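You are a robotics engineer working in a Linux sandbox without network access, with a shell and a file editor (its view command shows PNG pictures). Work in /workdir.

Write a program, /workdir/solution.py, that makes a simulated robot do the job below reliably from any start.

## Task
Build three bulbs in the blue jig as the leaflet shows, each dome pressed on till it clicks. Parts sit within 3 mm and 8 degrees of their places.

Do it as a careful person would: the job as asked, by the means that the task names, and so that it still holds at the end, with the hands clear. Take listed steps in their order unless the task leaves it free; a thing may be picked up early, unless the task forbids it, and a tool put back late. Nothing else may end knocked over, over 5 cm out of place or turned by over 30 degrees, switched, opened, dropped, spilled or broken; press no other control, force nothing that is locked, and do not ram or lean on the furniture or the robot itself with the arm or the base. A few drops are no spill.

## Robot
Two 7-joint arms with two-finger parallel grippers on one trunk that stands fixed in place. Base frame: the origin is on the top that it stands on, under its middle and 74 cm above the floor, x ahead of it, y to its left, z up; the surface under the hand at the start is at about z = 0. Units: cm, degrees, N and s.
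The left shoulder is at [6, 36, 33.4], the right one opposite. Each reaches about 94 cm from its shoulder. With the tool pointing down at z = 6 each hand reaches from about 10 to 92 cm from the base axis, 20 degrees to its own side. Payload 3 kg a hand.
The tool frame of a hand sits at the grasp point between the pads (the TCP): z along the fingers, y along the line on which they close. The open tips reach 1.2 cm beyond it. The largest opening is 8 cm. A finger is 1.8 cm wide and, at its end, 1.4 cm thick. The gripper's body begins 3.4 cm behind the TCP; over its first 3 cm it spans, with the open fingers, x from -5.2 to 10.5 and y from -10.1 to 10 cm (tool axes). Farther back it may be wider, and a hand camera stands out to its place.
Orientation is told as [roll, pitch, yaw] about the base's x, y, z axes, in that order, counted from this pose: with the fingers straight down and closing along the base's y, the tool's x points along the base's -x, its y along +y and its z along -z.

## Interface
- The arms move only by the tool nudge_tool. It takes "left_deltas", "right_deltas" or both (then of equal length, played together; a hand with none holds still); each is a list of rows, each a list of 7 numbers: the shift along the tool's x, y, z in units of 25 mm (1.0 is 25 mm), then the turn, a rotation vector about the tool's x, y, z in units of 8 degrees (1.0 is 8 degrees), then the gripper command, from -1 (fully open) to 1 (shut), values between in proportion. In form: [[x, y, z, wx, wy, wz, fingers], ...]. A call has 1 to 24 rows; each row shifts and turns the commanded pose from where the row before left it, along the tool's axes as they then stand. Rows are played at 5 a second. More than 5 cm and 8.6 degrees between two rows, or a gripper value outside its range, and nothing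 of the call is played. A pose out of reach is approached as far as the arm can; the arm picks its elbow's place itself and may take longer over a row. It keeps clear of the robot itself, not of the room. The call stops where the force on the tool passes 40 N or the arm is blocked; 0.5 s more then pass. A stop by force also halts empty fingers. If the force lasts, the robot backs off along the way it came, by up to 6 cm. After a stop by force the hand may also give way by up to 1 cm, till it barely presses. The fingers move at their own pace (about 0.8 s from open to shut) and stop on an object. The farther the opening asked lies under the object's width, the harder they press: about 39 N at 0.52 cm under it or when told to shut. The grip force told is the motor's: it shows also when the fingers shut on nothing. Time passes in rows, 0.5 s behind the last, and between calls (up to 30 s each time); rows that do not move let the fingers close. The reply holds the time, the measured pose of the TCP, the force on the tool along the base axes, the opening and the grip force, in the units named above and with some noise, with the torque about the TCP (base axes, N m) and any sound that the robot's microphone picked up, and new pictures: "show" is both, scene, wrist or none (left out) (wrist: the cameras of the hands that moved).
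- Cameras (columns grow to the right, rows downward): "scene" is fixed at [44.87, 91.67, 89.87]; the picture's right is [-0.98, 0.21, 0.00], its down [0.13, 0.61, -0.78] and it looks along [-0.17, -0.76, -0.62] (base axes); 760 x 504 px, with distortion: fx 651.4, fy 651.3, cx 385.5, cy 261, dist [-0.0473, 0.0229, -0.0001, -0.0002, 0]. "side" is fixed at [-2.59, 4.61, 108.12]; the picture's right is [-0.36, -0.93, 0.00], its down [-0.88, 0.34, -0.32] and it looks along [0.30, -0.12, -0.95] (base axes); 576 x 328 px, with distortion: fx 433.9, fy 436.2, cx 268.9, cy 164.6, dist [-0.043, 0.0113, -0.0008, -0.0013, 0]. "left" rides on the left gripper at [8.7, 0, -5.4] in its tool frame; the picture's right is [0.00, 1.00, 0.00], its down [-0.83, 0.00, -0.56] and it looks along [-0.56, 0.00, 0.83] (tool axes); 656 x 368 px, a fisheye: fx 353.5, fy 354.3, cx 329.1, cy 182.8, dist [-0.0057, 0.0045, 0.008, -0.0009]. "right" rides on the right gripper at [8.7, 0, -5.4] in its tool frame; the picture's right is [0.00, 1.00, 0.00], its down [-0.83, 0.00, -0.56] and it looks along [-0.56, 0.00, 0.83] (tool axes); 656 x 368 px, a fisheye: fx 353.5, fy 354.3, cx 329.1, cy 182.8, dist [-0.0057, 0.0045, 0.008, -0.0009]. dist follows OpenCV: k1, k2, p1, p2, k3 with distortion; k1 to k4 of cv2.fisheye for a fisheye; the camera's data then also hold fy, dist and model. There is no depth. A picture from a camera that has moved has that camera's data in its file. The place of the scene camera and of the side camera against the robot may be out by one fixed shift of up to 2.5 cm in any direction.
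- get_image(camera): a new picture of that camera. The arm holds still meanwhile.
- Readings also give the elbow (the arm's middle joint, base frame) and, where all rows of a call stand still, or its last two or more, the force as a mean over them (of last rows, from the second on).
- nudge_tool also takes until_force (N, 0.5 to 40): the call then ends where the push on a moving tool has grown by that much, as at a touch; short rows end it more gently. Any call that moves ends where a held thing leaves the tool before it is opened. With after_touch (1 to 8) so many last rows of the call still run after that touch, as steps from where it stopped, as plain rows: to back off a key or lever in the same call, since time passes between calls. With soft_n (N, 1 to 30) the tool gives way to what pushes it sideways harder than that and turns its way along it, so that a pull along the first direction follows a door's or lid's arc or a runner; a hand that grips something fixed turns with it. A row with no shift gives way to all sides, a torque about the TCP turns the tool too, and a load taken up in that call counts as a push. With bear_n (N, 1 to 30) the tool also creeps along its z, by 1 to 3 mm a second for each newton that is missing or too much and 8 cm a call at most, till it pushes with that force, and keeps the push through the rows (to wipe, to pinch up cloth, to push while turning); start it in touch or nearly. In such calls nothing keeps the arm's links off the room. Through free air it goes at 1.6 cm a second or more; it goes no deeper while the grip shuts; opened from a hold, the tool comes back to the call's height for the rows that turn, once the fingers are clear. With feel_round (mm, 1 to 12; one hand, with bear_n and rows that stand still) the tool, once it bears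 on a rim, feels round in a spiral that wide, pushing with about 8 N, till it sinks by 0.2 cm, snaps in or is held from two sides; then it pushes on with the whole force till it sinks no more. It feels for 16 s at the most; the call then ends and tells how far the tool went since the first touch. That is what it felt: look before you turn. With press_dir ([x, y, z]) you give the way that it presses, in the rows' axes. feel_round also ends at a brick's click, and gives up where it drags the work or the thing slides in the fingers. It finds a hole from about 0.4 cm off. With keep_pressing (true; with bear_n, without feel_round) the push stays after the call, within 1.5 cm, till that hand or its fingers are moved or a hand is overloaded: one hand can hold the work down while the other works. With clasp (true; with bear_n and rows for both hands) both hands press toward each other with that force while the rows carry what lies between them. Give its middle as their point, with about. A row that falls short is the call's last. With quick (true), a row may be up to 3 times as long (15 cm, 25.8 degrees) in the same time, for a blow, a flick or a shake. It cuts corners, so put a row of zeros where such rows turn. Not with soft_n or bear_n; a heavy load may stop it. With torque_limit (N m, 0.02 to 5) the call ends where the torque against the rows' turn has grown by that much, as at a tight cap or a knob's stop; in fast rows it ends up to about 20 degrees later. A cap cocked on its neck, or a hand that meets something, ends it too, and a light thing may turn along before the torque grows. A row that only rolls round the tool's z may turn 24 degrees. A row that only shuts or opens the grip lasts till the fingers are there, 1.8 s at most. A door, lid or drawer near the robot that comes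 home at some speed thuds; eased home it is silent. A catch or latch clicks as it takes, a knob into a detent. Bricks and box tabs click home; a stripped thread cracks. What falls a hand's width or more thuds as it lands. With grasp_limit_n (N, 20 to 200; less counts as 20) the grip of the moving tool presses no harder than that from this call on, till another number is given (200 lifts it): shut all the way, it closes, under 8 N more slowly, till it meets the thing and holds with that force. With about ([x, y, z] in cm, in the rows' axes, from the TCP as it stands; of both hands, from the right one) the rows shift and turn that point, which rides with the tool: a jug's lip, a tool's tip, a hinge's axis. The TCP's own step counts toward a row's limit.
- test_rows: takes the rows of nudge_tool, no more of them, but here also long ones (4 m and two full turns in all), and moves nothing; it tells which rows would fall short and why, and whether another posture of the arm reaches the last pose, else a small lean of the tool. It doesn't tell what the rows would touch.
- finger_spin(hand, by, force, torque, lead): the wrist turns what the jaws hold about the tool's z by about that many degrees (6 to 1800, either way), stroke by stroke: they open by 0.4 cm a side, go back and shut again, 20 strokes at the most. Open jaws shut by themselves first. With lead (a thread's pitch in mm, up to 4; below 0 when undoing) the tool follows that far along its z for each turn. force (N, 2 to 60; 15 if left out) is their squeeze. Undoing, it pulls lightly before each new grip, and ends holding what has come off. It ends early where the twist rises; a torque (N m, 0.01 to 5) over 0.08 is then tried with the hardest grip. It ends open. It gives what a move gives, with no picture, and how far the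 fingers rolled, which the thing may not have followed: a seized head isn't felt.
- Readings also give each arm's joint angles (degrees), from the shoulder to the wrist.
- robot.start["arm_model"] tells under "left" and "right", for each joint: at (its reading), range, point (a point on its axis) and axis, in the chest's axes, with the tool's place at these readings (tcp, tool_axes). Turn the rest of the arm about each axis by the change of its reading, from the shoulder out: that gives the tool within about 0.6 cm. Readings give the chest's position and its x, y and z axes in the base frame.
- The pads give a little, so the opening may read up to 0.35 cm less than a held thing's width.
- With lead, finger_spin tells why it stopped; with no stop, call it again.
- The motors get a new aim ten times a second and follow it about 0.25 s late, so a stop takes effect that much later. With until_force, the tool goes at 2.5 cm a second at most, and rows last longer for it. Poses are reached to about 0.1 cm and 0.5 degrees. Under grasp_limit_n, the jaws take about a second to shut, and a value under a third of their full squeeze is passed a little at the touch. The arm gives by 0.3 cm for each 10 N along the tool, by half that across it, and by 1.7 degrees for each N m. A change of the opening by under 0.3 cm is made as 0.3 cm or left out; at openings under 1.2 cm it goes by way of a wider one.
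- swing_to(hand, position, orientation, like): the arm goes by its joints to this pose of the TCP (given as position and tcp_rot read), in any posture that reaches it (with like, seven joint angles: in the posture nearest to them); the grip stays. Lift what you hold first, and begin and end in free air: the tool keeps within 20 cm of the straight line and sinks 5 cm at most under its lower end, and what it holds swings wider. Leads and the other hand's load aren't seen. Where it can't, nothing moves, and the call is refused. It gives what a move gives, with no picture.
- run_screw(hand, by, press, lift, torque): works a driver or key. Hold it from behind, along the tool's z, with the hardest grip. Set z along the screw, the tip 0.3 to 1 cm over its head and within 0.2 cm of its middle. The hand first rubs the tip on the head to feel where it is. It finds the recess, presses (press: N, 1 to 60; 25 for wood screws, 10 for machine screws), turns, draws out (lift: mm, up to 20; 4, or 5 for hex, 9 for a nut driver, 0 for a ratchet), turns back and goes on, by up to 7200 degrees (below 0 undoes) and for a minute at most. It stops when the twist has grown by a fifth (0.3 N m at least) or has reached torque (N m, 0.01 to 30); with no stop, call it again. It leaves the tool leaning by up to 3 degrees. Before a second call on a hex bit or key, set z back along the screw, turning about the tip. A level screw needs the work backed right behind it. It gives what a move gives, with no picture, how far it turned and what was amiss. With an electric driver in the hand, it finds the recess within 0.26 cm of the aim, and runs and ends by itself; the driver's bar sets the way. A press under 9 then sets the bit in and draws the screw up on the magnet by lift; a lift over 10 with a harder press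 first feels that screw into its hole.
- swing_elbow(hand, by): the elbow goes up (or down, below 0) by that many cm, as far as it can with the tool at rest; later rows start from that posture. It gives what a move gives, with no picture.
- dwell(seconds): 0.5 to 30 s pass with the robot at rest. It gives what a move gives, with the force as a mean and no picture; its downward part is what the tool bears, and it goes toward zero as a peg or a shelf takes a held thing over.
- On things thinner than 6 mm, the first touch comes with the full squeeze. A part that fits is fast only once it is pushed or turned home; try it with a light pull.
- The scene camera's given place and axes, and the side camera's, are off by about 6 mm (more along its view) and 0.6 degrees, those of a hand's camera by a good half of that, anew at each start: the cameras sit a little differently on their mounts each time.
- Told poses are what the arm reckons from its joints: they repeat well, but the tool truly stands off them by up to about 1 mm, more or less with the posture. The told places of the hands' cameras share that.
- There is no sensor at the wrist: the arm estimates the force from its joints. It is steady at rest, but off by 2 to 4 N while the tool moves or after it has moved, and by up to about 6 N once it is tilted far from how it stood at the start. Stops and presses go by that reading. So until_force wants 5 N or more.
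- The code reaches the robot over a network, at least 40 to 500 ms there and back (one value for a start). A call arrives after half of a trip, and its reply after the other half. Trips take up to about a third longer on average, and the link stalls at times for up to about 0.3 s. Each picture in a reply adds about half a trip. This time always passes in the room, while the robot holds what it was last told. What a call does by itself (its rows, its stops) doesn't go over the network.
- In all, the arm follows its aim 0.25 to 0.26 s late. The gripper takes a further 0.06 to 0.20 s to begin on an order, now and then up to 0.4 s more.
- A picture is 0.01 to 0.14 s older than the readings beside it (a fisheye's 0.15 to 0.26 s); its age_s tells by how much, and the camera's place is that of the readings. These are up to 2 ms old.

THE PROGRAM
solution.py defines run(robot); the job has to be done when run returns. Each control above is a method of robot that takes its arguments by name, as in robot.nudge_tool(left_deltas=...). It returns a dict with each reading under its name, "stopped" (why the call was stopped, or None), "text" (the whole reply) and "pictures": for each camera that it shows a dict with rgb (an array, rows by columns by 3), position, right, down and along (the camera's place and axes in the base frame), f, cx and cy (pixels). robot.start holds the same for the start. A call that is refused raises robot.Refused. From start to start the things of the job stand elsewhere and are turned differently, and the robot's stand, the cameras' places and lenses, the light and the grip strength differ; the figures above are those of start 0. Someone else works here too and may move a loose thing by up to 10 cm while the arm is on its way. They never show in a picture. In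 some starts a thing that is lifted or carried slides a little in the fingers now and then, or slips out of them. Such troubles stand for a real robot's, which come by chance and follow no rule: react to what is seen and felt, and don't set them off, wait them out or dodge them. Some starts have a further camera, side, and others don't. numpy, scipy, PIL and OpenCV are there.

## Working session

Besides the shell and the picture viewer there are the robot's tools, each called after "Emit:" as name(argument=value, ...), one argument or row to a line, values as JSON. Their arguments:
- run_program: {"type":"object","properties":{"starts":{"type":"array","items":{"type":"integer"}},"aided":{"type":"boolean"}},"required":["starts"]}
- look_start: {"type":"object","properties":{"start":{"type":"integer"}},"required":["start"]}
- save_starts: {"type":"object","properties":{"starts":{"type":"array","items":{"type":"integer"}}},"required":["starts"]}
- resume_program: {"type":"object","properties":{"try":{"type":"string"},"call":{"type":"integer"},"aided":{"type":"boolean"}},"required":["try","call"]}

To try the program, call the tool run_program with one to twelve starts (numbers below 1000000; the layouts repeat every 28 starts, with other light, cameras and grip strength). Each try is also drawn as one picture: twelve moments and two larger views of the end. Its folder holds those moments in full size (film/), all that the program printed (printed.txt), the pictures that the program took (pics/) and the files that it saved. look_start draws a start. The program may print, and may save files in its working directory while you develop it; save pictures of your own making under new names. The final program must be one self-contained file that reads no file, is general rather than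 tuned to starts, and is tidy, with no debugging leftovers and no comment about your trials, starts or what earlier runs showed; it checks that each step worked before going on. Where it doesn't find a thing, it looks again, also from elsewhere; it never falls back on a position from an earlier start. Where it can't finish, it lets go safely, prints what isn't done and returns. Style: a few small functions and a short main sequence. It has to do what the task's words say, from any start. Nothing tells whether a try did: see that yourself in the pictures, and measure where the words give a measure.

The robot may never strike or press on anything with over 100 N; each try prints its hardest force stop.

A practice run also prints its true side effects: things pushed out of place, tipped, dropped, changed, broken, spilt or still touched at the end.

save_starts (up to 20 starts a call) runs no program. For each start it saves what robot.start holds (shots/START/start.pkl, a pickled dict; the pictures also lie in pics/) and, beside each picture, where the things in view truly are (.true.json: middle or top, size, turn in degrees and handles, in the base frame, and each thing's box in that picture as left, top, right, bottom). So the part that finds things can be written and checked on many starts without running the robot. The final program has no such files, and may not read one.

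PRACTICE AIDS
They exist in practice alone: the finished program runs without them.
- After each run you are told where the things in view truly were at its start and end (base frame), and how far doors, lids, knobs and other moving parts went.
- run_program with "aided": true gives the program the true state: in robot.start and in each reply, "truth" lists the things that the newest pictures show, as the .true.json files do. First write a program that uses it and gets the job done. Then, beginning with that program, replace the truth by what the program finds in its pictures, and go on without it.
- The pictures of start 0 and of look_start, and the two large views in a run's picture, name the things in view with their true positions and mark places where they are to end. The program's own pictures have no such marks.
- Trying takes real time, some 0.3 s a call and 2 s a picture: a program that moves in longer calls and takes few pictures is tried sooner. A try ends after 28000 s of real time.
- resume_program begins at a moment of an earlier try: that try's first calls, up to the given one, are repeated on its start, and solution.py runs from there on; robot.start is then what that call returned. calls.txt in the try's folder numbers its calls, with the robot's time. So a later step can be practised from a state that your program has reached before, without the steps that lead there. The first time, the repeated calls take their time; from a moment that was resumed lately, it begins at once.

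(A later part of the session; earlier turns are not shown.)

```bash
cd /workdir && ls runs/037_start184 | head -30; ls runs/037_start184/film runs/037_start184/pics | head -30; sed -n 1,140p runs/037_start184/log.txt | cut -c1-220
```

```text
bench.pkl
calls.pkl
calls.txt
film
film.png
last.pkl
log.txt
pics
printed.txt
solution.py
trace.txt
v001.pkl
v002.pkl
v003.pkl
v004.pkl
v005.pkl
v006.pkl
v007.pkl
v008.pkl
v009.pkl
v010.pkl
v011.pkl
v012.pkl
v013.pkl
v014.pkl
v015.pkl
v016.pkl
v017.pkl
v018.pkl
v019.pkl
runs/037_start184/film:
00_0s.png
01_35s.png
02_70s.png
03_125s.png
04_180s.png
05_255s.png
06_371s.png
07_599s.png
08_839s.png
09_1038s.png
10_1216s.png
11_1355s.png

runs/037_start184/pics:
000_left.json
000_left.png
000_right.json
000_right.png
000_scene.json
000_scene.png
000_side.json
000_side.png
012_right.json
012_right.png
015_right.json
015_right.png
024_left.json
024_left.png
031_left.json
   5   11.0  find_jig  
   9   16.3    pic 1 r T[ 33.4  -17.61  45.82][-10.1  33.2  32.8]
  12   19.5    pic 2 r T[ 33.53 -44.15  32.77][  5.   34.1 -16.1]
  12   19.5  calibrate left  [-90 0 90]
  19   33.2    pic 3 l T[ 30.71 -38.93  12.67][-16.9  34.6 138.8]
  24   42.7    pic 4 l T[ 31.75 -37.    19.04][-17.4  24.4 -19.3]
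  28   46.7    pic 5 l T[ 30.47 -38.74  12.65][-22.9  18.6  10.2]
  28   46.7    fit_mount = [T[0.22 0.02 0.4 ][-0.4 -0.1 -0.1] T[ 29.03 -43.03   0.06][ -0.    0.  -89.9] 0.85] 
  28   46.7  calibrate right  [-90 0 90]
  35   59.4    pic 6 r T[ 29.36 -48.62  12.12][  30.5   37.3 -104.6]
  38   62.6    pic 7 r T[ 30.31 -46.78  19.83][ 14.3  26.2 -13.5]
  44   74.0    pic 8 r T[ 29.42 -43.43  13.56][-12.    5.1 132.8]
  44   74.0    fit_mount = [T[-0.15 -0.39  0.01][ 0.   0.3 -0.3] T[ 29.23 -42.99  -0.06][ -0.   -0.  -89.7] 0.86] 
  49   83.2  pic 9 r T[ 19.18 -83.02  32.77][ 22.3  29.  -72.1]
  52   86.2  pic 10 r T[ 42.62 -82.22  32.79][ 15.4  31.8 -50.1]
  55   89.8  pic 11 r T[ 44.12 -43.78  32.77][  3.3  33.9 -11.3]
  58   93.1  pic 12 r T[ 21.64 -45.05  32.79][  8.9  33.2 -29.3]
  61   98.3  pic 13 r T[19.39  0.96 32.77][-21.   29.9  68. ]
  64  101.8  pic 14 r T[42.93 -0.   32.77][-13.2  32.2  42.8]
  64  101.8  search   [body driver plate dome] [ 29.23 -42.99   0.  ] 36
  64  101.8  ===== body [3, 3, 3, 3]
  64  101.8  inspect   <driver [ 17.43 -31.46   0.  ] yaw-161 tilt0.0 m0.93 d43>
  67  117.1    pic 15 r T[ 23.52 -29.05  12.16][-8.9 45.6 20.5]
  67  117.1  pick  <plan left <driver [ 17.4  -31.49   0.  ] yaw-157 tilt0.0 m0.91 d22> cost14.9 sockNone goal[46.23 -0.99  0.  ] g[ -0. -32.  -0.]>
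  75  138.3    pic 16 l T[ 17.7  -31.38  10.29][ -43.5   -8.7 -151.5]
  75  138.3    REFIT driver True moved [-0.07 -0.03  0.  ] err [-0.07 -0.01  0.  ] tilt 0.0/0 yaw -160/-160.0
  79  145.6  set_down  <plan left <driver [ 17.33 -31.51   0.  ] yaw-160 tilt0.0 m0.91 d22> cost14.9 sockNone goal[46.23 -0.99  0.  ] g[ -0. -32.  -0.]>
  83  151.8    pic 17 l T[46.5  -1.11  8.77][ 41.6 -11.1 144.9]
  83  151.8    HELD driver m0.91 w0.83 prior err [-0.11  0.01  0.02] err [-0.09  0.12  0.03] tilt 0.1/1 yaw 150/150.0
  86  157.1    ! row 8  F by as much  [46.54 -1.21  3.43] w 0.83 foot -0.01
  88  159.6  inspect   <body [ 33.7  -36.8   -0.03] yaw0 tilt0.0 m0.93 d43>
  95  172.1    pic 18 r T[ 37.92 -36.94  11.73][ 0.5 34.1 -1.5]
  95  172.1    pocket_turn = -28.00 
  95  172.1  pick  <plan right <body [ 33.72 -36.77  -0.13] yaw-28 tilt0.0 m0.94 d21> cost6.4 sock1 goal[ 29.23 -42.99   1.2 ] g[-0.  0. 45.]>
 100  183.8    pic 19 r T[ 33.73 -36.71  10.12][-0.   0.1 16.9]
 100  183.8    REFIT body True moved [ 0.07  0.   -0.02] err [ 0.09  0.04 -0.15] tilt 0.0/0 yaw -28/-28.0
 105  192.1  insert  <plan right <body [ 33.79 -36.76  -0.15] yaw-28 tilt0.0 m0.94 d21> cost6.4 sock1 goal[ 29.23 -42.99   1.2 ] g[-0.  0. 45.]>
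 107  193.1    pic 20 r T[ 29.25 -43.01  10.43][ -0.1   0.  -44.5]
 107  193.1    HELD body m0.85 w5.68 prior err [-0.08  0.03  0.16] err [-0.04  0.05  0.08] tilt 0.9/0 yaw -89/-89.0
 107  193.1    SEAT shift [ 0.02  0.01 -0.06] err [-0.02  0.05  0.06] REL [ 0.02  0.   -0.02]
 110  197.9    ! row 11 : F by as mu  [ 29.26 -43.02   6.65] w 5.68 foot 1.14
 112  200.1  check  <plan right <body [ 29.23 -42.99   1.2 ] yaw-90 tilt0.0 m0.94 d21> cost6.4 sock1 goal[ 29.25 -42.98   1.2 ] g[-0.  0. 45.]>
 117  210.1    pic 21 r T[ 33.26 -44.21  12.38][  4.9  33.9 -16. ]
 117  210.1    pocket_turn = 0.00 
 117  210.1  inspect   <body [ 41.27 -26.06  -0.03] yaw0 tilt0.0 m0.91 d45>
 120  215.3    pic 22 r T[ 45.33 -24.94  11.72][-4.7 34.  15.2]
 120  215.3    pocket_turn = -79.00 
 120  215.3  pick  <plan left <body [ 41.32 -26.07  -0.14] yaw-79 tilt0.0 m0.92 d21> cost4.9 sock0 goal[ 29.19 -34.2    1.2 ] g[ 0. -0. 45.]>
 127  229.4    pic 23 l T[ 41.32 -26.07  10.16][ -0.    0.2 -33.7]
 127  229.4    REFIT body True moved [-0.16 -0.05  0.08] err [-0.14 -0.02 -0.06] tilt 0.0/0 yaw -79/100.0
 131  236.0    ! row 4  the held thing left the tool; the comman  [ 41.17 -26.1   10.15] w 3.54 foot 4.51
 131  236.0    STUCK the left hand didn't get to its place
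 131  236.0  recover  
 133  238.5    search   [body driver plate dome] [ 41.17 -26.1   10.15] 36
 136  241.6      pic 24 l T[ 44.22 -24.34  28.23][-8.6 33.5 27.9]
 136  241.6  inspect   <body [ 41.28 -25.88  -0.04] yaw0 tilt0.0 m0.95 d37>
 139  245.8    pic 25 l T[ 44.98 -23.68  11.68][-8.8 33.3 28.8]
 139  245.8    pocket_turn = -82.00 
 139  245.8  pick  <plan left <body [ 41.27 -25.84  -0.03] yaw-82 tilt0.0 m0.90 d20> cost5.4 sock0 goal[ 29.19 -34.2    1.2 ] g[-0. -0. 45.]>
 143  251.7    pic 26 l T[ 41.3  -25.86  10.15][ -0.    0.2 -37. ]
 143  251.7    REFIT body True moved [ 0.01 -0.02  0.01] err [-0.12 -0.06 -0.03] tilt 0.0/0 yaw -82/98.0
 148  291.0  REFUSED swing_to left from T[41.09 15.27 34.06][-1.  37.9 -5.4] [-16.8  -2.9  39.6 118.8  14.6  99.4  14.2] to [ 34.03 -24.51  55.08] [-79.23 -60.67  74.76  78.99 125.08 130.31  67.86] other [-76.1 -10.   -3
 153  354.7  REFUSED swing_to left from T[50.44 14.82 54.56][ 53.7  -0.3 117.1] [-125.6  -58.8   75.4   34.5   44.3  163.1  105.4] to [ 30.59 -16.18  50.26] [-129.25  -97.    -18.15   19.58  -17.97  144.03   74.72] other
 153  354.7  REFUSED swing_to left from T[50.44 14.82 54.56][ 53.7  -0.3 117.1] [-125.6  -58.8   75.4   34.5   44.3  163.1  105.4] to [45.19 11.35 64.62] [-127.43  -77.9    28.63   27.04   13.17  153.57   90.06] other [-
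 155  357.8  REFUSED swing_to left from T[45.21 11.33 64.54][ 62.2 -85.5 139.3] [-118.9  -72.5   56.6   30.2   -7.5  151.8  101.9] to [ 30.59 -16.18  50.26] [-129.25  -97.    -18.15   19.58  -17.97  144.03   74.72] other
 155  357.8  REFUSED swing_to left from T[45.21 11.33 64.54][ 62.2 -85.5 139.3] [-118.9  -72.5   56.6   30.2   -7.5  151.8  101.9] to [37.27 -0.71 65.55] [-124.08  -84.75   19.23   24.89  -12.73  147.92   88.31] other [-
 158  362.8  REFUSED swing_to left from T[ 30.61 -16.15  50.23][-57.2 -45.6  27.9] [-128.7  -96.   -16.6   17.3  -19.6  144.9   74.7] to [ 39.19 -34.19  20.4 ] [-146.94  -75.75 -102.5    54.21  -71.19   88.5    40.71] ot
 158  362.8  REFUSED swing_to left from T[ 30.61 -16.15  50.23][-57.2 -45.6  27.9] [-128.7  -96.   -16.6   17.3  -19.6  144.9   74.7] to [ 21.81 -31.07  41.94] [-137.82  -85.87  -59.55   35.75  -45.39  116.7    57.7 ] ot
 162  368.9  insert  <plan left <body [ 41.28 -25.86  -0.03] yaw-82 tilt0.0 m0.90 d20> cost5.4 sock0 goal[ 29.19 -34.2    1.2 ] g[-0. -0. 45.]>
 164  370.0    pic 27 l T[ 29.21 -34.22  10.42][  0.1  -0.1 -44.6]
 164  370.0    HELD body m0.24 w5.68 prior err [-2.75 -0.06  1.95] err [-2.75 -0.06  1.95] tilt 0.4/76 yaw -90/57.0
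 164  370.0    SEAT shift [-0.1  -0.11 -0.06] err [-0.   -0.15  0.06] REL [ 2.75 -0.1  -1.89]
 169  376.9  check  <plan left <body [ 29.19 -34.2    1.2 ] yaw-90 tilt0.0 m0.90 d20> cost5.4 sock0 goal[ 29.09 -34.31   1.2 ] g[-0. -0. 45.]>
 176  440.1    pic 28 l T[ 33.24 -32.77  12.34][-5.7 33.8 17.7]
 179  442.3    pic 29 l T[ 33.27 -32.74  18.32][-5.7 33.8 17.7]
 182  444.5    pic 30 l T[ 33.27 -32.69  26.32][-5.4 33.7 17.8]
 188  552.8    REFUSED swing_to left from T[ 36.58 -18.56  49.39][23.  -7.7  3.3] [-85.9 -67.2  65.9  40.7  64.1 132.6  35. ] to [43.46 15.16 62.57] [-147.65  -66.55  -64.91    8.     94.11  177.    117.  ] other [-76.  
 190  562.7    NO ROUTE left [  46.5   41.5  -18.9   27.5  -53.9  175.5 -157.1] [-149.9   -79.92 -105.59   72.55  -75.44   78.46   55.04] [ 43.45  15.09  62.55  29.19 -34.19  10.4 ]
 190  562.7    STUCK there is no clear way
 190  562.7  recover  
 190  562.7    search   [body driver plate dome] [43.46 15.16 62.56] 36
 190  562.7  check  <plan left <body [ 29.19 -34.2    1.2 ] yaw-90 tilt0.0 m0.90 d20> cost5.4 sock0 goal[ 29.09 -34.31   1.2 ] g[-0. -0. 45.]>
 193  600.0    pic 31 l T[ 33.3  -32.77  12.31][-5.4 33.8 17.8]
 196  602.1    pic 32 l T[ 33.28 -32.77  18.28][-5.4 33.8 17.8]
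 199  604.3    pic 33 l T[ 33.31 -32.72  26.3 ][-5.4 33.8 17.8]
 204  673.4    REFUSED swing_to left from T[-10.43  36.68  37.95][-34.7 -25.  -58.5] [ -14.7   85.6 -139.3  164.5   -0.1   95.9  109.2] to [11.52 30.71 67.75] [-151.89   34.41 -162.    115.12  -36.68  177.     85.31] oth
 205  676.2    REFUSED swing_to left from T[ 1.63 28.35 51.13][ 25.5 -48.8   3.2] [ -85.4   61.2 -149.6  140.   -18.5  135.9   95.1] to [11.52 30.71 67.75] [-151.89   34.41 -162.    115.12  -36.68  177.     85.31] other 
 206  678.0    REFUSED swing_to left from T[ 7.08 29.13 59.53][ 59.2 -33.7  37. ] [-120.3   48.6 -154.8  127.9  -28.4  155.8   88.2] to [11.52 30.71 67.75] [-151.89   34.41 -162.    115.12  -36.68  177.     85.31] other 
 207  679.4    REFUSED swing_to left from T[ 9.27 29.92 63.7 ][ 74.2 -18.5  53.8] [-137.7   42.  -157.4  121.8  -33.5  165.8   84.6] to [11.52 30.71 67.75] [-151.89   34.41 -162.    115.12  -36.68  177.     85.31] other 
 208  680.4    REFUSED swing_to left from T[10.36 30.34 65.75][80.7 -9.5 61.9] [-144.1   38.  -160.1  118.3  -34.9  171.6   85.3] to [11.52 30.71 67.75] [-151.89   34.41 -162.    115.12  -36.68  177.     85.31] other [-7
 214  693.0    STUCK the fingers have missed the body
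 214  693.0  recover  
 215  694.2    search   [body driver plate dome] [ 29.1  -34.3    6.79] 36
 223  732.3      pic 34 r T[ 31.66 -32.96  28.23][-1.8 34.   6.5]
 223  732.3  inspect   <body [  3.77 -17.2   -0.02] yaw0 tilt0.0 m0.81 d46>
 231  750.0    pic 35 l T[  7.62 -15.13  11.69][-8.3 33.5 26.5]
 231  750.0    pocket_turn = -52.00 
 231  750.0  pick  <plan left <body [  3.57 -17.22  -0.03] yaw-52 tilt0.0 m0.98 d21> cost5.4 sock0 goal[ 29.19 -34.2    1.2 ] g[ -7. -17. -45.]>
 236  756.6    pic 36 l T[  3.56 -17.25  10.29][-15.1 -13.4 -96.1]
 236  756.6    REFIT body False moved [0. 0. 0.] err [-0.13 -0.02 -0.03] tilt 0.0/0 yaw -52/-53.0
 236  756.6    STUCK the body isn't where it was
 236  756.6  recover  
 237  757.7    search   [body driver plate dome] [  3.56 -17.25  10.29] 36
 237  757.7  inspect   <body [  3.57 -17.22  -0.03] yaw-52 tilt0.0 m0.98 d21>
 240  763.4    pic 37 l T[  7.43 -15.16  11.64][-8.1 33.4 26.4]
 240  763.4    pocket_turn = -1.00 
 240  763.4  pick  <plan left <body [  3.58 -17.21  -0.05] yaw-53 tilt0.0 m0.95 d20> cost6.0 sock0 goal[ 29.19 -34.2    1.2 ] g[ -0.  -0. -15.]>
 244  769.7    pic 38 l T[  3.6  -17.2   10.17][  0.   -0.1 -68. ]
 244  769.7    REFIT body True moved [ 0.03 -0.03  0.01] err [-0.09 -0.04 -0.04] tilt 0.0/0 yaw -53/-53.0
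 251  782.2  insert  <plan left <body [  3.61 -17.24  -0.04] yaw-53 tilt0.0 m0.95 d20> cost6.0 sock0 goal[ 29.19 -34.2    1.2 ] g[ -0.  -0. -15.]>
 253  783.3    pic 39 l T[ 29.19 -34.19  10.42][  -0.    -0.  -104.7]
 253  783.3    HELD body m0.73 w5.68 prior err [-0.01 -0.03  0.07] err [-0.05 -0.1  -0.04] tilt 0.6/0 yaw -90/-89.0
 253  783.3    SEAT shift [-0.1  -0.01  0.12] err [-0.04 -0.1  -0.12] REL [ 0.02 -0.01 -0.08]
 256  788.0    ! row 11  F by as muc  [ 29.18 -34.2    6.75] w 5.68 foot 1.27
 258  790.2  check  <plan left <body [ 29.19 -34.2    1.2 ] yaw-90 tilt0.0 m0.95 d20> cost6.0 sock0 goal[ 29.09 -34.21   1.2 ] g[ -0.  -0. -15.]>
 262  795.8    pic 40 l T[ 33.32 -32.77  12.34][-5.6 34.  17.6]
 262  795.8    pocket_turn = 2.00 
 262  795.8  inspect   <plate [ 24.71 -61.66  -0.02] yaw0 tilt0.0 m0.85 d34>
 267  807.3    pic 41 r T[ 27.22 -65.04  11.87][ 16.   31.5 -52.4]
 267  807.3  pick  <plan right <plate [ 24.54 -61.81   0.  ] yaw0 tilt0.0 m1.00 d21> cost10.3 sockNone goal[ 36.23 -78.99   0.  ] g[0. 0. 0.]>
 271  815.0    pic 42 r T[ 24.54 -61.83  10.16][ 0.2 -0.  -0.1]
 271  815.0    REFIT plate True moved [-0.03 -0.02 -0.04] err [ 0.01 -0.03 -0.04] tilt 0.0/0 yaw -0/41.0
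 275  823.0  set_down  <plan right <plate [ 24.51 -61.83  -0.04] yaw-0 tilt0.0 m1.00 d21> cost10.3 sockNone goal[ 36.23 -78.99   0.  ] g[0. 0. 0.]>
 278  826.7    pic 43 r T[ 36.21 -79.     8.69][  0.1   0.1 -60.1]
 278  826.7    HELD plate m0.96 w1.08 prior err [ 0.02 -0.01  0.04] err [-0.08  0.03  0.18] tilt 0.5/0 yaw -60/-18.0
 281  832.6    ! row 8   F by as muc  [ 36.15 -78.96   1.6 ] w 1.08 foot -0.17
 283  835.2  inspect   <driver [ 32.42 -16.22   0.6 ] yaw174 tilt0.0 m0.96 d24>
 287  843.4    pic 44 r T[35.21 -9.07 12.03][-34.1  37.2  28.4]
 287  843.4  pick  <plan left <driver [ 32.58 -16.12   0.6 ] yaw167 tilt0.0 m0.96 d22> cost10.1 sockNone goal[ 44.23 -12.99   0.  ] g[  0.   0. 180.]>
 294  859.8    pic 45 l T[ 32.56 -16.1   10.17][ -0.2  -0.1 -13. ]
 294  859.8    REFIT driver True moved [-0.18 -0.1   0.  ] err [-0.19 -0.02  0.  ] tilt 0.0/0 yaw 171/172.0
 298  866.5  set_down  <plan left <driver [ 32.41 -16.22   0.6 ] yaw171 tilt0.0 m0.96 d22> cost10.1 sockNone goal[ 44.23 -12.99   0.  ] g[  0.   0. 180.]>
 301  869.8    pic 46 l T[ 44.3  -12.98   8.65][ -0.1  -0.2 -59.7]
 301  869.8    HELD driver m0.90 w0.81 prior err [ 0.18 -0.06 -0.03] err [ 0.11 -0.16 -0.05] tilt 0.2/0 yaw 120/121.0
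 304  874.7    ! row 7  F by as much  [ 44.26 -12.98   3.73] w 0.81 foot 0.03
 306  877.2  inspect   <body [ 22.83 -26.35   0.98] yaw-7 tilt72.2 m0.72 d37>
 310  885.7    pic 47 l T[ 31.8  -27.73  14.23][  3.3  34.  -10.9]
 310  885.7  drag  <stroke left <body [ 22.68 -26.48   0.9 ] yaw-7 tilt71.9 m0.74 d23> T[ 27.19 -26.99   6.91][  2.6  19.9 -14.8] [-5.  0.  0.]>
 315  898.0    ! row 5  F by as much  [ 27.25 -27.03   7.07] w 0.0 
 318  903.9  inspect   <body [ 17.56 -26.57   0.9 ] yaw-7 tilt71.9 m0.74 d23>
```

```bash
cd /workdir && sed -n 127,170p runs/037_start184/trace.txt | cut -c1-260; cat dev/lib.py | head -80
```

```text
 127  229.4 pick l get_i  T[ 41.32 -26.07  10.16][ -0.    0.2 -33.7] w7.80 F [ 1. -1.  1.]   
 128  230.3 pick l nudge n1 g7.80  T[ 41.16 -26.13  10.14][ -0.    0.2 -33.7] w7.80 F [ 2. -0.  1.]   
 129  232.7 pick l nudge n5 g7.80 until=8 T[ 41.14 -26.13   5.57][ -0.    0.2 -33.7] w7.80 F [-1.  0.  1.]   
 130  234.3 pick l nudge n1 g0.00 grasp=25 T[ 41.14 -26.13   5.58][ -0.    0.2 -34.2] w5.68 F [-0.  0.  1.]   
 131  236.0 pick l nudge n4 g0.00  T[ 41.17 -26.1   10.15][ -0.1  -0.2 -34.2] w3.54 F [-1.  1.  0.]  stopped in row 4 ( 
 132  237.6 recover l dwell  T[ 41.16 -26.1   10.13][ -0.1  -0.2 -34.2] w0.00 F [-0.  1.  0.]   
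 133  238.5 recover l nudge n2 g0.00  T[ 41.11 -26.07  13.12][ -0.1  -0.2 -34.2] w0.00 F [ 0.  0. -0.]   
 134  240.6 search l swing off2 T[ 44.23 -24.32  28.21][-8.5 33.4 28.1] w0.00 F [ 1. -2. -1.] [51. 37. -3. 74. 36. 79. 68.]  
 135  241.6 search l dwell  T[ 44.22 -24.34  28.23][-8.6 33.5 27.9] w0.00 F [ 1. -2. -1.]   
 136  241.6 search l get_i  T[ 44.22 -24.34  28.23][-8.6 33.5 27.9] w0.00 F [ 1. -2. -1.]   
 137  244.8 inspect l swing off1 T[ 44.99 -23.66  11.67][-8.8 33.4 28.8] w0.00 F [ 0. -2. -0.] [45. 49.  6. 79. 33. 64. 61.]  
 138  245.8 inspect l dwell  T[ 44.98 -23.68  11.68][-8.8 33.3 28.8] w0.00 F [ 0. -2. -0.]   
 139  245.8 inspect l get_i  T[ 44.98 -23.68  11.68][-8.8 33.3 28.8] w0.00 F [ 0. -2. -0.]   
 140  249.0 pick l nudge n1 g7.80 grasp=25 T[ 44.98 -23.68  11.67][-8.8 33.3 28.8] w7.84 F [ 0. -2. -0.]   
 141  250.7 pick l swing off1 T[ 41.33 -25.85  10.15][ -0.    0.2 -37.2] w7.84 F [-0. -1.  1.] [57. 45.  4. 86. -4. 49. 25.]  
 142  251.7 pick l dwell  T[ 41.3  -25.86  10.15][ -0.    0.2 -37. ] w7.84 F [-0. -1.  1.]   
 143  251.7 pick l get_i  T[ 41.3  -25.86  10.15][ -0.    0.2 -37. ] w7.84 F [-0. -1.  1.]   
 144  252.6 pick l nudge n1 g7.80  T[ 41.3  -25.86  10.15][ -0.    0.2 -37. ] w7.84 F [-0. -1.  1.]   
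 145  255.0 pick l nudge n5 g7.80 until=8 T[ 41.29 -25.9    5.53][ -0.    0.2 -37. ] w7.84 F [-0.  1.  2.]   
 146  256.6 pick l nudge n1 g0.00 grasp=25 T[ 41.29 -25.91   5.54][ -0.    0.2 -37. ] w5.68 F [-0.  1.  2.]   
 147  257.9 pick l nudge n4 g0.00  T[ 41.26 -25.85  10.08][ -0.    0.2 -37. ] w5.68 F [-1.  1.  0.]   
 148  291.0  l swing off10 T[41.09 15.27 34.06][-1.  37.9 -5.4] w5.68 F [-1. -3. -0.] [-17.  -3.  40. 119.  15.  99.  14.]  
 149  317.2  l swing off1 T[37.67 -3.17 59.4 ][-30.9  31.8  17.9] w5.68 F [ 0. -1. -1.] [-49. -32.  58.  98.  70. 116.  41.]  
 150  319.3  l swing off38 T[ 34.03 -24.53  55.09][-28.8  49.8  18.9] w5.68 F [ 1. -1. -1.] [-80. -32. 107.  77.  87. 107.  62.]  
 151  351.7  l swing off39 T[50.44 14.82 45.51][ 54.   -0.3 117.2] w5.68 F [ 1. -3. -0.] [-109.  -72.   69.   67.   40.  150.   94.]  
 152  353.3  l swing off0 T[50.44 14.82 49.55][ 54.   -0.3 117.2] w5.68 F [-1. -3.  0.] [-113.  -67.   70.   57.   38.  154.   96.]  
 153  354.7  l swing off1 T[50.44 14.82 54.56][ 53.7  -0.3 117.1] w5.68 F [-1. -4. -1.] [-126.  -59.   75.   34.   44.  163.  105.]  
 154  356.2  l swing off2 T[49.89 17.15 59.56][ 57.9 -39.4 134.4] w5.68 F [-1. -4. -0.] [-126.  -68.   54.   31.   28.  158.   99.]  
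 155  357.8  l swing off28 T[45.21 11.33 64.54][ 62.2 -85.5 139.3] w5.68 F [-1. -5. -1.] [-119.  -72.   57.   30.   -8.  152.  102.]  
 156  359.3  l swing off9 T[41.38  6.59 66.86][ -56.6  100.5 -128.5] w5.68 F [-3. -4. -1.] [-120.  -76.   47.   26.  -17.  151.   98.]  
 157  360.8  l swing off15 T[37.26 -0.71 65.54][-86.4 -21.6  38.4] w5.68 F [-3. -5.  1.] [-120.  -83.   35.   26.  -24.  148.   93.]  
 158  362.8  l swing off2 T[ 30.61 -16.15  50.23][-57.2 -45.6  27.9] w5.68 F [-3. -7. -1.] [-129.  -96.  -17.   17.  -20.  145.   75.]  
 159  364.2  l swing off6 T[ 23.65 -23.89  49.92][-25.7  89.7 -51.9] w5.68 F [-2. -5. -1.] [-132.  -92.  -32.   26.  -38.  132.   67.]  
 160  365.7  l swing off1 T[ 21.82 -31.    41.92][-20.6  60.1 -42.7] w5.68 F [ 4. -3. -0.] [-138.  -86.  -60.   36.  -45.  116.   58.]  
 161  367.7  l swing off1 T[ 39.23 -34.19  20.44][  0.2  -0.1 -44.8] w5.68 F [0. 0. 2.] [-146.  -75. -104.   54.  -70.   88.   40.]  
 162  368.9  l swing off2 T[ 29.18 -34.2   10.38][  0.1  -0.1 -44.6] w5.68 F [-0. -1.  1.] [-149.  -78. -108.   73.  -73.   77.   55.]  
 163  370.0 insert l dwell  T[ 29.21 -34.22  10.42][  0.1  -0.1 -44.6] w5.68 F [-0. -1.  1.]   
 164  370.0 insert l get_i  T[ 29.21 -34.22  10.42][  0.1  -0.1 -44.6] w5.68 F [-0. -1.  1.]   
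 165  371.0 insert l nudge n1 g0.00  T[ 29.08 -34.38  10.4 ][  0.1   0.4 -44.6] w5.68 F [-0.  0.  1.]   
 166  372.0 insert l nudge n2 g0.00 until=8 T[ 29.09 -34.37   9.29][  0.1   0.3 -44.6] w5.68 F [-1.  0.  1.]   
 167  374.7 insert l nudge n11 g0.00 until=6 T[ 29.09 -34.32   6.19][  0.    0.3 -44.6] w5.68 F [-0. -0.  2.]   
 168  375.7 insert l nudge n1 g7.23 grasp=25 T[ 29.09 -34.32   6.19][  0.    0.3 -44.6] w7.18 F [-0. -0.  2.]   
 169  376.9 insert l nudge n3 g7.23  T[ 29.14 -34.37  10.48][  0.    0.3 -44.6] w7.18 F [-0. -0.  1.]   
 170  409.8 check l swing off4 T[ 41.57 -27.51  61.94][-37.6 -63.   92.4] w7.18 F [-1. -6.  0.] [-156.  -85.  -65.   41.   10.   85.   26.]  
import pickle, time, glob, json, sys, os
for _f in sorted(glob.glob('/workdir/src/*.py')): exec(compile(open(_f).read(), _f, 'exec'))
np.set_printoptions(precision=2, suppress=True, linewidth=200)
def loadview(f, off=None):
    d = pickle.load(open(f, 'rb')); v = View(d['pic'], tool=pose(d['p'], d['R'])); v.d = d
    if off is not None: v.T = v.told @ twist(off)
    return v
def draw(view, pts, centre=None, size=200, s=4, gain=1.0, col=None):
    im = np.clip(view.rgb[:, :, ::-1] * gain, 0, 255).astype(np.uint8)
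    px = [view.project(p) if p.shape[-1] == 3 else p for p in pts]
    c = np.concatenate([p.reshape(-1, 2) for p in px]).mean(0) if centre is None else view.project(centre)
    w, h = (size, size) if np.isscalar(size) else size
    o = np.round(c - [w / 2, h / 2])
    M = np.array([[s, 0, -o[0] * s], [0, s, -o[1] * s]], float)
    im = cv2.warpAffine(im, M, (int(w * s), int(h * s)), flags=cv2.INTER_CUBIC)
    cols = [(0, 0, 255), (0, 255, 0), (255, 255, 0), (255, 0, 255), (0, 255, 255), (255, 128, 0)]
    for i, p in enumerate(px):
        for q in p.reshape(-1, 2): cv2.circle(im, tuple(int(a) for a in np.round((q - o) * s * 4)), 4, cols[i % 6], -1, cv2.LINE_AA, 2)
    return im[::-1, ::-1].copy()
def sheet(ims, cols, out='/workdir/dev/m1.png'):
    h = max(i.shape[0] for i in ims); w = max(i.shape[1] for i in ims)
    ims = [cv2.copyMakeBorder(i, 0, h - i.shape[0], 0, w - i.shape[1], 0) for i in ims]
    while len(ims) % cols: ims.append(ims[0] * 0)
    cv2.imwrite(out, np.vstack([np.hstack(ims[i:i + cols]) for i in range(0, len(ims), cols)]))
def mkview(d, off=None):
    v = View(d['pic']); v.tool = pose(d['p'], d['R']); v.d = d
    if off is not None: v.T = v.told @ twist(off)
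    if 'w' in d: hide_fingers(v, v.tool, d['w'])
    return v
def loadview(f, off=None): return mkview(pickle.load(open(f, 'rb')), off)
def show_edges(v, shape, T, size=260, s=2.5, gain=1.0, centre=None):
    e = shape(apply(inv(T), v.eye)); P = apply(T, e[:, 0]); ok = v.shows(v.project(P))
    return draw(v, [P[~ok], P[ok]], size=size, s=s, gain=gain, centre=centre)
def things(d):
    tr=d.get('truth') or []
    return tr['things'] if isinstance(tr,dict) else tr
def runview(run, n, mount=True):
    d = pickle.load(open(sorted(glob.glob(f'/workdir/runs/*{run}/v{n:03d}.pkl'))[-1], 'rb')); v = mkview(d)
    if mount: v.T = v.told @ d['mount']
    return v
def calls_of(run):
    f=open(sorted(glob.glob(f'/workdir/runs/*{run}/calls.pkl'))[-1],'rb'); out=[]
    try:
        while True: out.append(pickle.load(f))
    except EOFError: return out
```

```bash
cd /workdir && cat src/78_close.py src/80_act.py
```

```text
# ---------------------------------------------------------------- measuring at close range

def hide_nearer(view, bench, point, but=()):
    for part in sum(bench.bulbs, bench.parts):
        if part not in but and np.linalg.norm(part.middle - view.eye) < np.linalg.norm(point - view.eye):
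            view.hide(part.hull)


def refit(view, bench, part):
    """Looks for the part where it was last seen. Whether it is there, as far as the picture can tell."""
    hide_nearer(view, bench, part.middle, [part])
    if view.shows(view.project(part.hull)).mean() < 0.6:
        return True
    if part.kind is DRIVER:
        new = fit_driver(view, part.T, (-4, 0, 4))
    else:
        new = fit_white_part(view, part.kind, part.T)
    if new is None or new.match < (0.8 if part.kind is DRIVER else 0.55):
        return False
    part.T = new.T
    return True


def fit_held_white_part(view, tool, held, width):
    """A dome gives a little in the grip, and any part may have slid down."""
    def shape(eye):
        edges = held.kind.edges(eye)
        x, y, _ = apply(T, edges[:, 0]).T
        return edges[(x > 0) | (np.abs(y) < width / 2 + 0.1)]

    squash = min((width + 0.15) / DOME.width, 1) if held.kind is DOME else 1
    to_camera = inv(view.T) @ tool @ np.diag([1, squash, 1, 1])
    spread, best = [0.3, 0.1, 0.3, 1, 0.01 if held.kind is DOME else 5, 0.01], (held.T, 0)
    for slide in np.arange(0, 2.5 if held.kind is BODY else 1, 0.4):
        T = shifted(held.T, -slide * tool[2, :3])
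        x, match, _ = fit_edges([(view, view.grey, shape)], lambda x: [to_camera @ twist(x) @ T],
                                spread, (14, 9, 5, 3, 2))
        if match > best[1] + 0.05:
            best = twist(x) @ T, match
    return best


def fit_held_driver(view, tool, held):
    """The picture can't tell how far off the driver is; on the line of sight, the likeliest place is taken."""
    pinch = pose([0, 0, 0.9])
    fits = []
    for angle in range(-24, 25, 3):
        swung = pinch @ pose(rotation=turn(Y, angle)) @ inv(pinch)
        match, T, pixel = match_driver(view, [tool @ swung @ held.T], 0.8, 22)
        fits.append((match - 0.01 * (angle != 0) - 0.001 * abs(angle), T, pixel))
    match, T, pixel = max(fits, key=lambda fit: fit[0])
    if T is None:
        return held.T, 0
    T, eye, sight = inv(tool) @ T, apply(inv(tool), view.eye), view.rays(pixel) @ tool[:3, :3]
    eye -= 0.06 * X         # its colours show a little toward the camera
    middle, weights = apply(T, DRIVER.middle), sight / np.array([0.13, 0.13, 0.07]) ** 2
    return shifted(T, eye + sight * ((middle - eye) @ weights) / (sight @ weights) - middle), match


def measure_held(arm, view):
    """Finds how the part really sits between the fingers."""
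    if not arm.holds:
        raise Stuck(f'the {arm.held.kind.name} has slipped out of the fingers')
    if arm.held.kind is DRIVER:
        T, match = fit_held_driver(view, arm.tool, arm.held)
    else:
        T, match = fit_held_white_part(view, arm.tool, arm.held, arm.width)
    arm.held.match = match
    if match > (0.75 if arm.held.kind is DRIVER else 0.45):
        arm.held.T = T


def find_in_body(view, body):
    """The driver as it stands or leans in the body at this pose, or None."""
    centre = body @ pose(4.6 * Z)
    poses = [centre @ pose(rotation=turn(X, b) @ turn(Y, a)) @ pose(-DRIVER.middle)
             for a, b in grid(range(-45, 46, 9), range(-36, 37, 9))]
    match, T, pixel = match_driver(view, poses, 1.0, 12)
    if match < 0.55:
        return None
    return Part(DRIVER, shifted(T, view.on_level(pixel, centre[2, 3]) - centre[:3, 3]), match)


def measure_seat(view, bench, socket, kind):
    """How far the socket, or the rim of the body in it, is from where it was thought to be."""
    bulb = bench.bulbs[socket]
    hide_nearer(view, bench, bench.seat(BODY, socket)[:3, 3], bulb)
    if bulb:
        old, point = bulb[0].T, BODY.height * Z
        new, match, _ = fit_pose(view, body_edges, old, [0.3, 0.3, 0.3, 0.5, 0.5, 0.01], (9, 5, 3, 2), BODY.height)
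    else:
        old, point = bench.jig, [(socket - 1) * PITCH, 0, 3.1]
        new, match = fit_jig(view, old, [0.3, 0.3, 0.15, 0.3, 0.3, 1], (9, 5, 3, 2))
    expected, seen = apply(old, point), apply(new, point)
    if kind is DRIVER:      # like the driver itself, the rim is placed by its known height
        seen = view.on_level(view.project(seen), expected[2])
    return (seen - expected) * (match > 0.4)
# ---------------------------------------------------------------- handling the parts

# For each kind: how far above its seat it meets the socket's edge, where the lowering ends, how far above
# its seat it may stop and still be in, and by how much the fingers open to let it go.
FITS = {BODY: (1.9, -0.5, 0.6, 1.55), DRIVER: (0.9, 0.3, 0.55, 0.35),
        PLATE: (0.9, -0.4, 0.4, 0.6), DOME: (0.65, -0.4, 0.32, 1.6)}
FEELING = np.array([(0, 0), (0, 0), (0.2, 0), (-0.2, 0), (0, 0.18), (0, -0.18), (0.4, 0), (-0.4, 0)])
# Inside a seated body, fingers on a driver's faces, or on its edges, have room to open only above these heights.
LEDGE, RIM_FOOT = 7.18, 7.5


def approach(arm, T):
    """Goes level till it is over T, and then down to it. Whether something has stopped it."""
    arm.move(at_height(T, arm.sent[2, 3]), within=1.2)
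    return arm.move(T, 1.0, until_force=8)


def feel(arm, T, force=6):
    """Goes slowly down to T, or till it touches. Whether it has touched."""
    return arm.move(T, 0.3, until_force=force)


def lift(arm, height):
    arm.move(at_height(arm.sent, height), within=2.5)


def let_go(arm, opening):
    arm.held = None
    arm.grip(opening)


def take(arm, part, grasp):
    """From right above the part: goes down and grips it."""
    if approach(arm, part.T @ grasp.tool):
        raise Stuck(f'something is in the way to the {part.kind.name}')
    opening = arm.opening
    arm.grip(0)
    if not 0.8 * min(grasp.width, part.kind.width) - 0.1 < arm.width < grasp.width + 0.5:
        arm.grip(opening)
        raise Stuck(f'the fingers have missed the {part.kind.name}')
    arm.held = Part(part.kind, inv(arm.tool) @ part.T)


def pick(bench, plan):
    arm, part = plan.arm, plan.part
    top = above_part(part.T @ plan.grasp.tool)
    part.inspected = False
    part.missed.append((arm, top))
    arm.grip(plan.grasp.opening)
    go(arm, bench, plan.pick, top)
    view = arm.look()
    arm.hide_robot(view)
    if not refit(view, bench, part):
        raise Stuck(f"the {part.kind.name} isn't where it was")
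    take(arm, part, plan.grasp)
    part.missed.clear()
    bench.parts.remove(part)
    lift(arm, top[2, 3])


def carry(bench, plan):
    plan.arm.travel(plan.place, bench.solids(), plan.over)


def set_down(bench, plan):
    carry(bench, plan)
    arm, part, height = plan.arm, plan.part, plan.arm.sent[2, 3]
    measure_held(arm, arm.look())
    T = plan.goal @ inv(arm.held.T)
    if part.kind is DRIVER or lowest(carried(T, hand_balls(arm.width))) < 0.2:
        T = plan.goal @ plan.grasp.tool
    if not approach(arm, shifted(T, 1.5 * Z)):
        feel(arm, shifted(T, -0.7 * Z))
    part.T, part.moved, part.inspected, part.distance = plan.goal, True, False, np.inf
    bench.parts.append(part)
    let_go(arm, plan.grasp.opening)
    lift(arm, height)


def drag(bench, stroke):
    """Presses lightly on the part with shut fingers, and draws it along."""
    arm, part, top = stroke.arm, stroke.part, above_part(stroke.start)
    part.inspected, part.missed = False, []
    arm.grip(0)
    go(arm, bench, stroke.posture, top)
    if approach(arm, shifted(stroke.start, 0.7 * Z)) or feel(arm, shifted(stroke.start, -0.5 * Z)):
        arm.move(shifted(arm.sent, -0.1 * Z))
        feel(arm, shifted(arm.sent, stroke.shift), 10)
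        part.T = shifted(part.T, (arm.tool - stroke.start)[:3, 3] * [1, 1, 0])
    lift(arm, top[2, 3])


def aim(bench, plan):
    """The tool's pose with the part in its seat, from a picture that shows both."""
    arm = plan.arm
    view = arm.look()
    measure_held(arm, view)
    if gap(inv(arm.held.T), plan.grasp.tool)[1] > 14:
        raise Stuck(f'the {arm.held.kind.name} has turned in the fingers')
    arm.hide_robot(view)
    view.hide(apply(arm.tool, arm.held.hull))
    return shifted(plan.goal, measure_seat(view, bench, plan.socket, plan.part.kind)) @ inv(arm.held.T)


def lower_in(bench, plan):
    """Lowers the part into its socket. Where it stops on the edge, it looks again and tries a little aside."""
    arm, height = plan.arm, plan.arm.sent[2, 3]
    edge_height, end, allowed, _ = FITS[plan.part.kind]
    for aside in FEELING:
        T = aim(bench, plan)
        T = shifted(T, aside @ unit(T[:3, :2].T * [1, 1, 0]))
        if plan.grasp.by_edges:
            T = above(T, (finger_balls(0), RIM_FOOT - end))
        if not approach(arm, shifted(T, (edge_height + 0.7) * Z)):
            feel(arm, shifted(T, end * Z))
        if arm.tool[2, 3] - max(T[2, 3], (plan.goal @ plan.grasp.tool)[2, 3]) < allowed:
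            return T
        lift(arm, height)
    raise Stuck(f"the {plan.part.kind.name} doesn't go in")


def let_go_driver(arm, T, opening, height):
    """Raises the driver till the fingers have room to open, so that it drops home."""
    arm.held = None
    for more in (0, 0.15, 0.3):
        arm.move(above(T, (finger_balls(0), height + more)))
        arm.grip(opening)
        if arm.width > arm.opening - 0.12:
            return
        arm.grip(0)


def count_in(bench, plan):
    plan.part.T, bench.unchecked = bench.seat(plan.part.kind, plan.socket), plan
    bench.bulbs[plan.socket].append(plan.part)


def count_out(bench, plan):
    bench.unchecked = None
    bench.bulbs[plan.socket].pop()


def insert(bench, plan):
    arm, part, height = plan.arm, plan.part, plan.arm.sent[2, 3]
    T = lower_in(bench, plan)
    plan.goal = at_height(pose((T @ arm.held.T)[:3, 3], plan.goal[:3, :3]), part.kind.seat)
    count_in(bench, plan)
    opening = max(arm.width + FITS[part.kind][3], 1.25)
    if part.kind is DRIVER:
        let_go_driver(arm, T, opening, RIM_FOOT if plan.grasp.by_edges else LEDGE)
    else:
        let_go(arm, opening)
    lift(arm, height)


def put_in(bench, plan):
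    """Brings the held part to its socket. If it slips out right there, it may have fallen in."""
    arm = plan.arm
    arm.sounds.clear()
    try:
        carry(bench, plan)
        insert(bench, plan)
    except Stuck:
        near = np.linalg.norm((arm.tool - plan.goal)[:2, 3]) < 8
        if near and not arm.holds and not bench.unchecked and plan.part.kind is not BODY:
            count_in(bench, plan)
        raise


def shut_fingers_over(bench, plan):
    """Brings the shut fingers over the part that was put in. The tool's pose in which they touch its top."""
    arm, kind = plan.arm, plan.part.kind
    if gap(arm.sent, plan.over)[0] > 3 or gap(arm.sent, plan.over)[1] > 15:
        go(arm, bench, plan.place, plan.over)
    arm.grip(0)
    if arm.width > 0.5:
        arm.held = Part(kind, inv(plan.grasp.tool))
        count_out(bench, plan)
        raise Stuck(f'the {kind.name} has stuck to the fingers')
    return touching(apply(plan.goal, kind.height * Z), arm.sent[:3, :3])


def press(bench, plan):
    """Presses on the part with shut fingers, on a dome till it clicks. How far it stands above its seat."""
    arm, T = plan.arm, shut_fingers_over(bench, plan)
    touched = approach(arm, shifted(T, 0.7 * Z))
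    for force in () if touched else (20, 28, 34) if plan.part.kind is DOME else (6,):
        touched = feel(arm, shifted(T, -(0.3 + force / 25) * Z), force)
        if arm.heard('snap') or abs(arm.tool[2, 3] - T[2, 3]) > 0.3:
            break
    proud = arm.tool[2, 3] - T[2, 3] if touched else -1.0
    lift(arm, plan.over[2, 3])
    return proud


def stroke_upright(bench, plan, driver):
    """Draws the top of a leaning driver toward the middle, so that it drops into its pocket."""
    arm, out = plan.arm, unit((apply(driver.T, DRIVER.height * Z) - plan.goal[:3, 3]) * [1, 1, 0])
    T = shifted(shut_fingers_over(bench, plan), 0.8 * out)
    if approach(arm, shifted(T, 1.3 * Z)) or feel(arm, shifted(T, -0.5 * Z)):
        arm.move(shifted(arm.sent, -1.5 * out), 0.08, within=3, bear_n=5)
        arm.sent = arm.tool
    lift(arm, plan.over[2, 3])


def looks_into(bench, plan):
    """Pictures of the inside of the body in the socket, the nearest first."""
    def dislike(swivel, tilt, R):
        return abs(swivel) / 120 + tilt / 5

    point = apply(bench.seat(BODY, plan.socket), 4.4 * Z)
    return filter(None, (look_at([plan.arm], bench, point, distance, dislike) for distance in (16, 22, 30)))


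def body_in_socket(bench, plan):
    """How far the seated body's pins are turned from the jig's line, or None if it isn't there."""
    for view in looks_into(bench, plan):
        body = fit_white_part(view, BODY, plan.goal, 0.2)
        angle = body and pocket_turn(view, body.T)
        if angle is not None and np.linalg.norm(body.middle - plan.part.middle) < 0.6:
            return angle
    return None


def settle_driver(bench, plan):
    """Looks and feels whether the driver is home in its pocket, and rights it if it leans."""
    for attempt in range(12):
        view = next(looks_into(bench, plan), None)
        driver = view and find_in_body(view, bench.seat(BODY, plan.socket))
        leans = driver and tilt_of(driver.T) > 14
        if (not leans or attempt > 2) and abs(press(bench, plan)) < 0.2:
            bench.unchecked = None
            return
        if not driver:
            count_out(bench, plan)
            raise Stuck("the driver isn't in its body")
        stroke_upright(bench, plan, driver)
    raise Impasse('a driver has jammed in its body')


def check(bench, plan):
    """Makes sure that the part last put in sits right, and takes it out again if it doesn't."""
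    arm, part = plan.arm, plan.part
    if part.kind is DRIVER:
        return settle_driver(bench, plan)
    if part.kind is BODY:
        angle = body_in_socket(bench, plan)
        part.T = pose(part.T[:3, 3], turn(Z, angle or 0) @ bench.jig[:3, :3])
        sits, proud = angle is not None and abs(angle) < 4, 0
    else:
        proud = press(bench, plan)
        sits = arm.heard('snap') if part.kind is DOME else abs(proud) < 0.25
    if sits:
        bench.unchecked = None
        return
    arm.grip(plan.grasp.opening if part.kind.width > 2 else 1.9)
    go(arm, bench, plan.place, plan.over)
    count_out(bench, plan)
    part.T = shifted(plan.goal, max(proud, 0) / 2 * Z)
    take(arm, part, plan.grasp)
    raise Stuck(f"the {part.kind.name} doesn't sit right")
```

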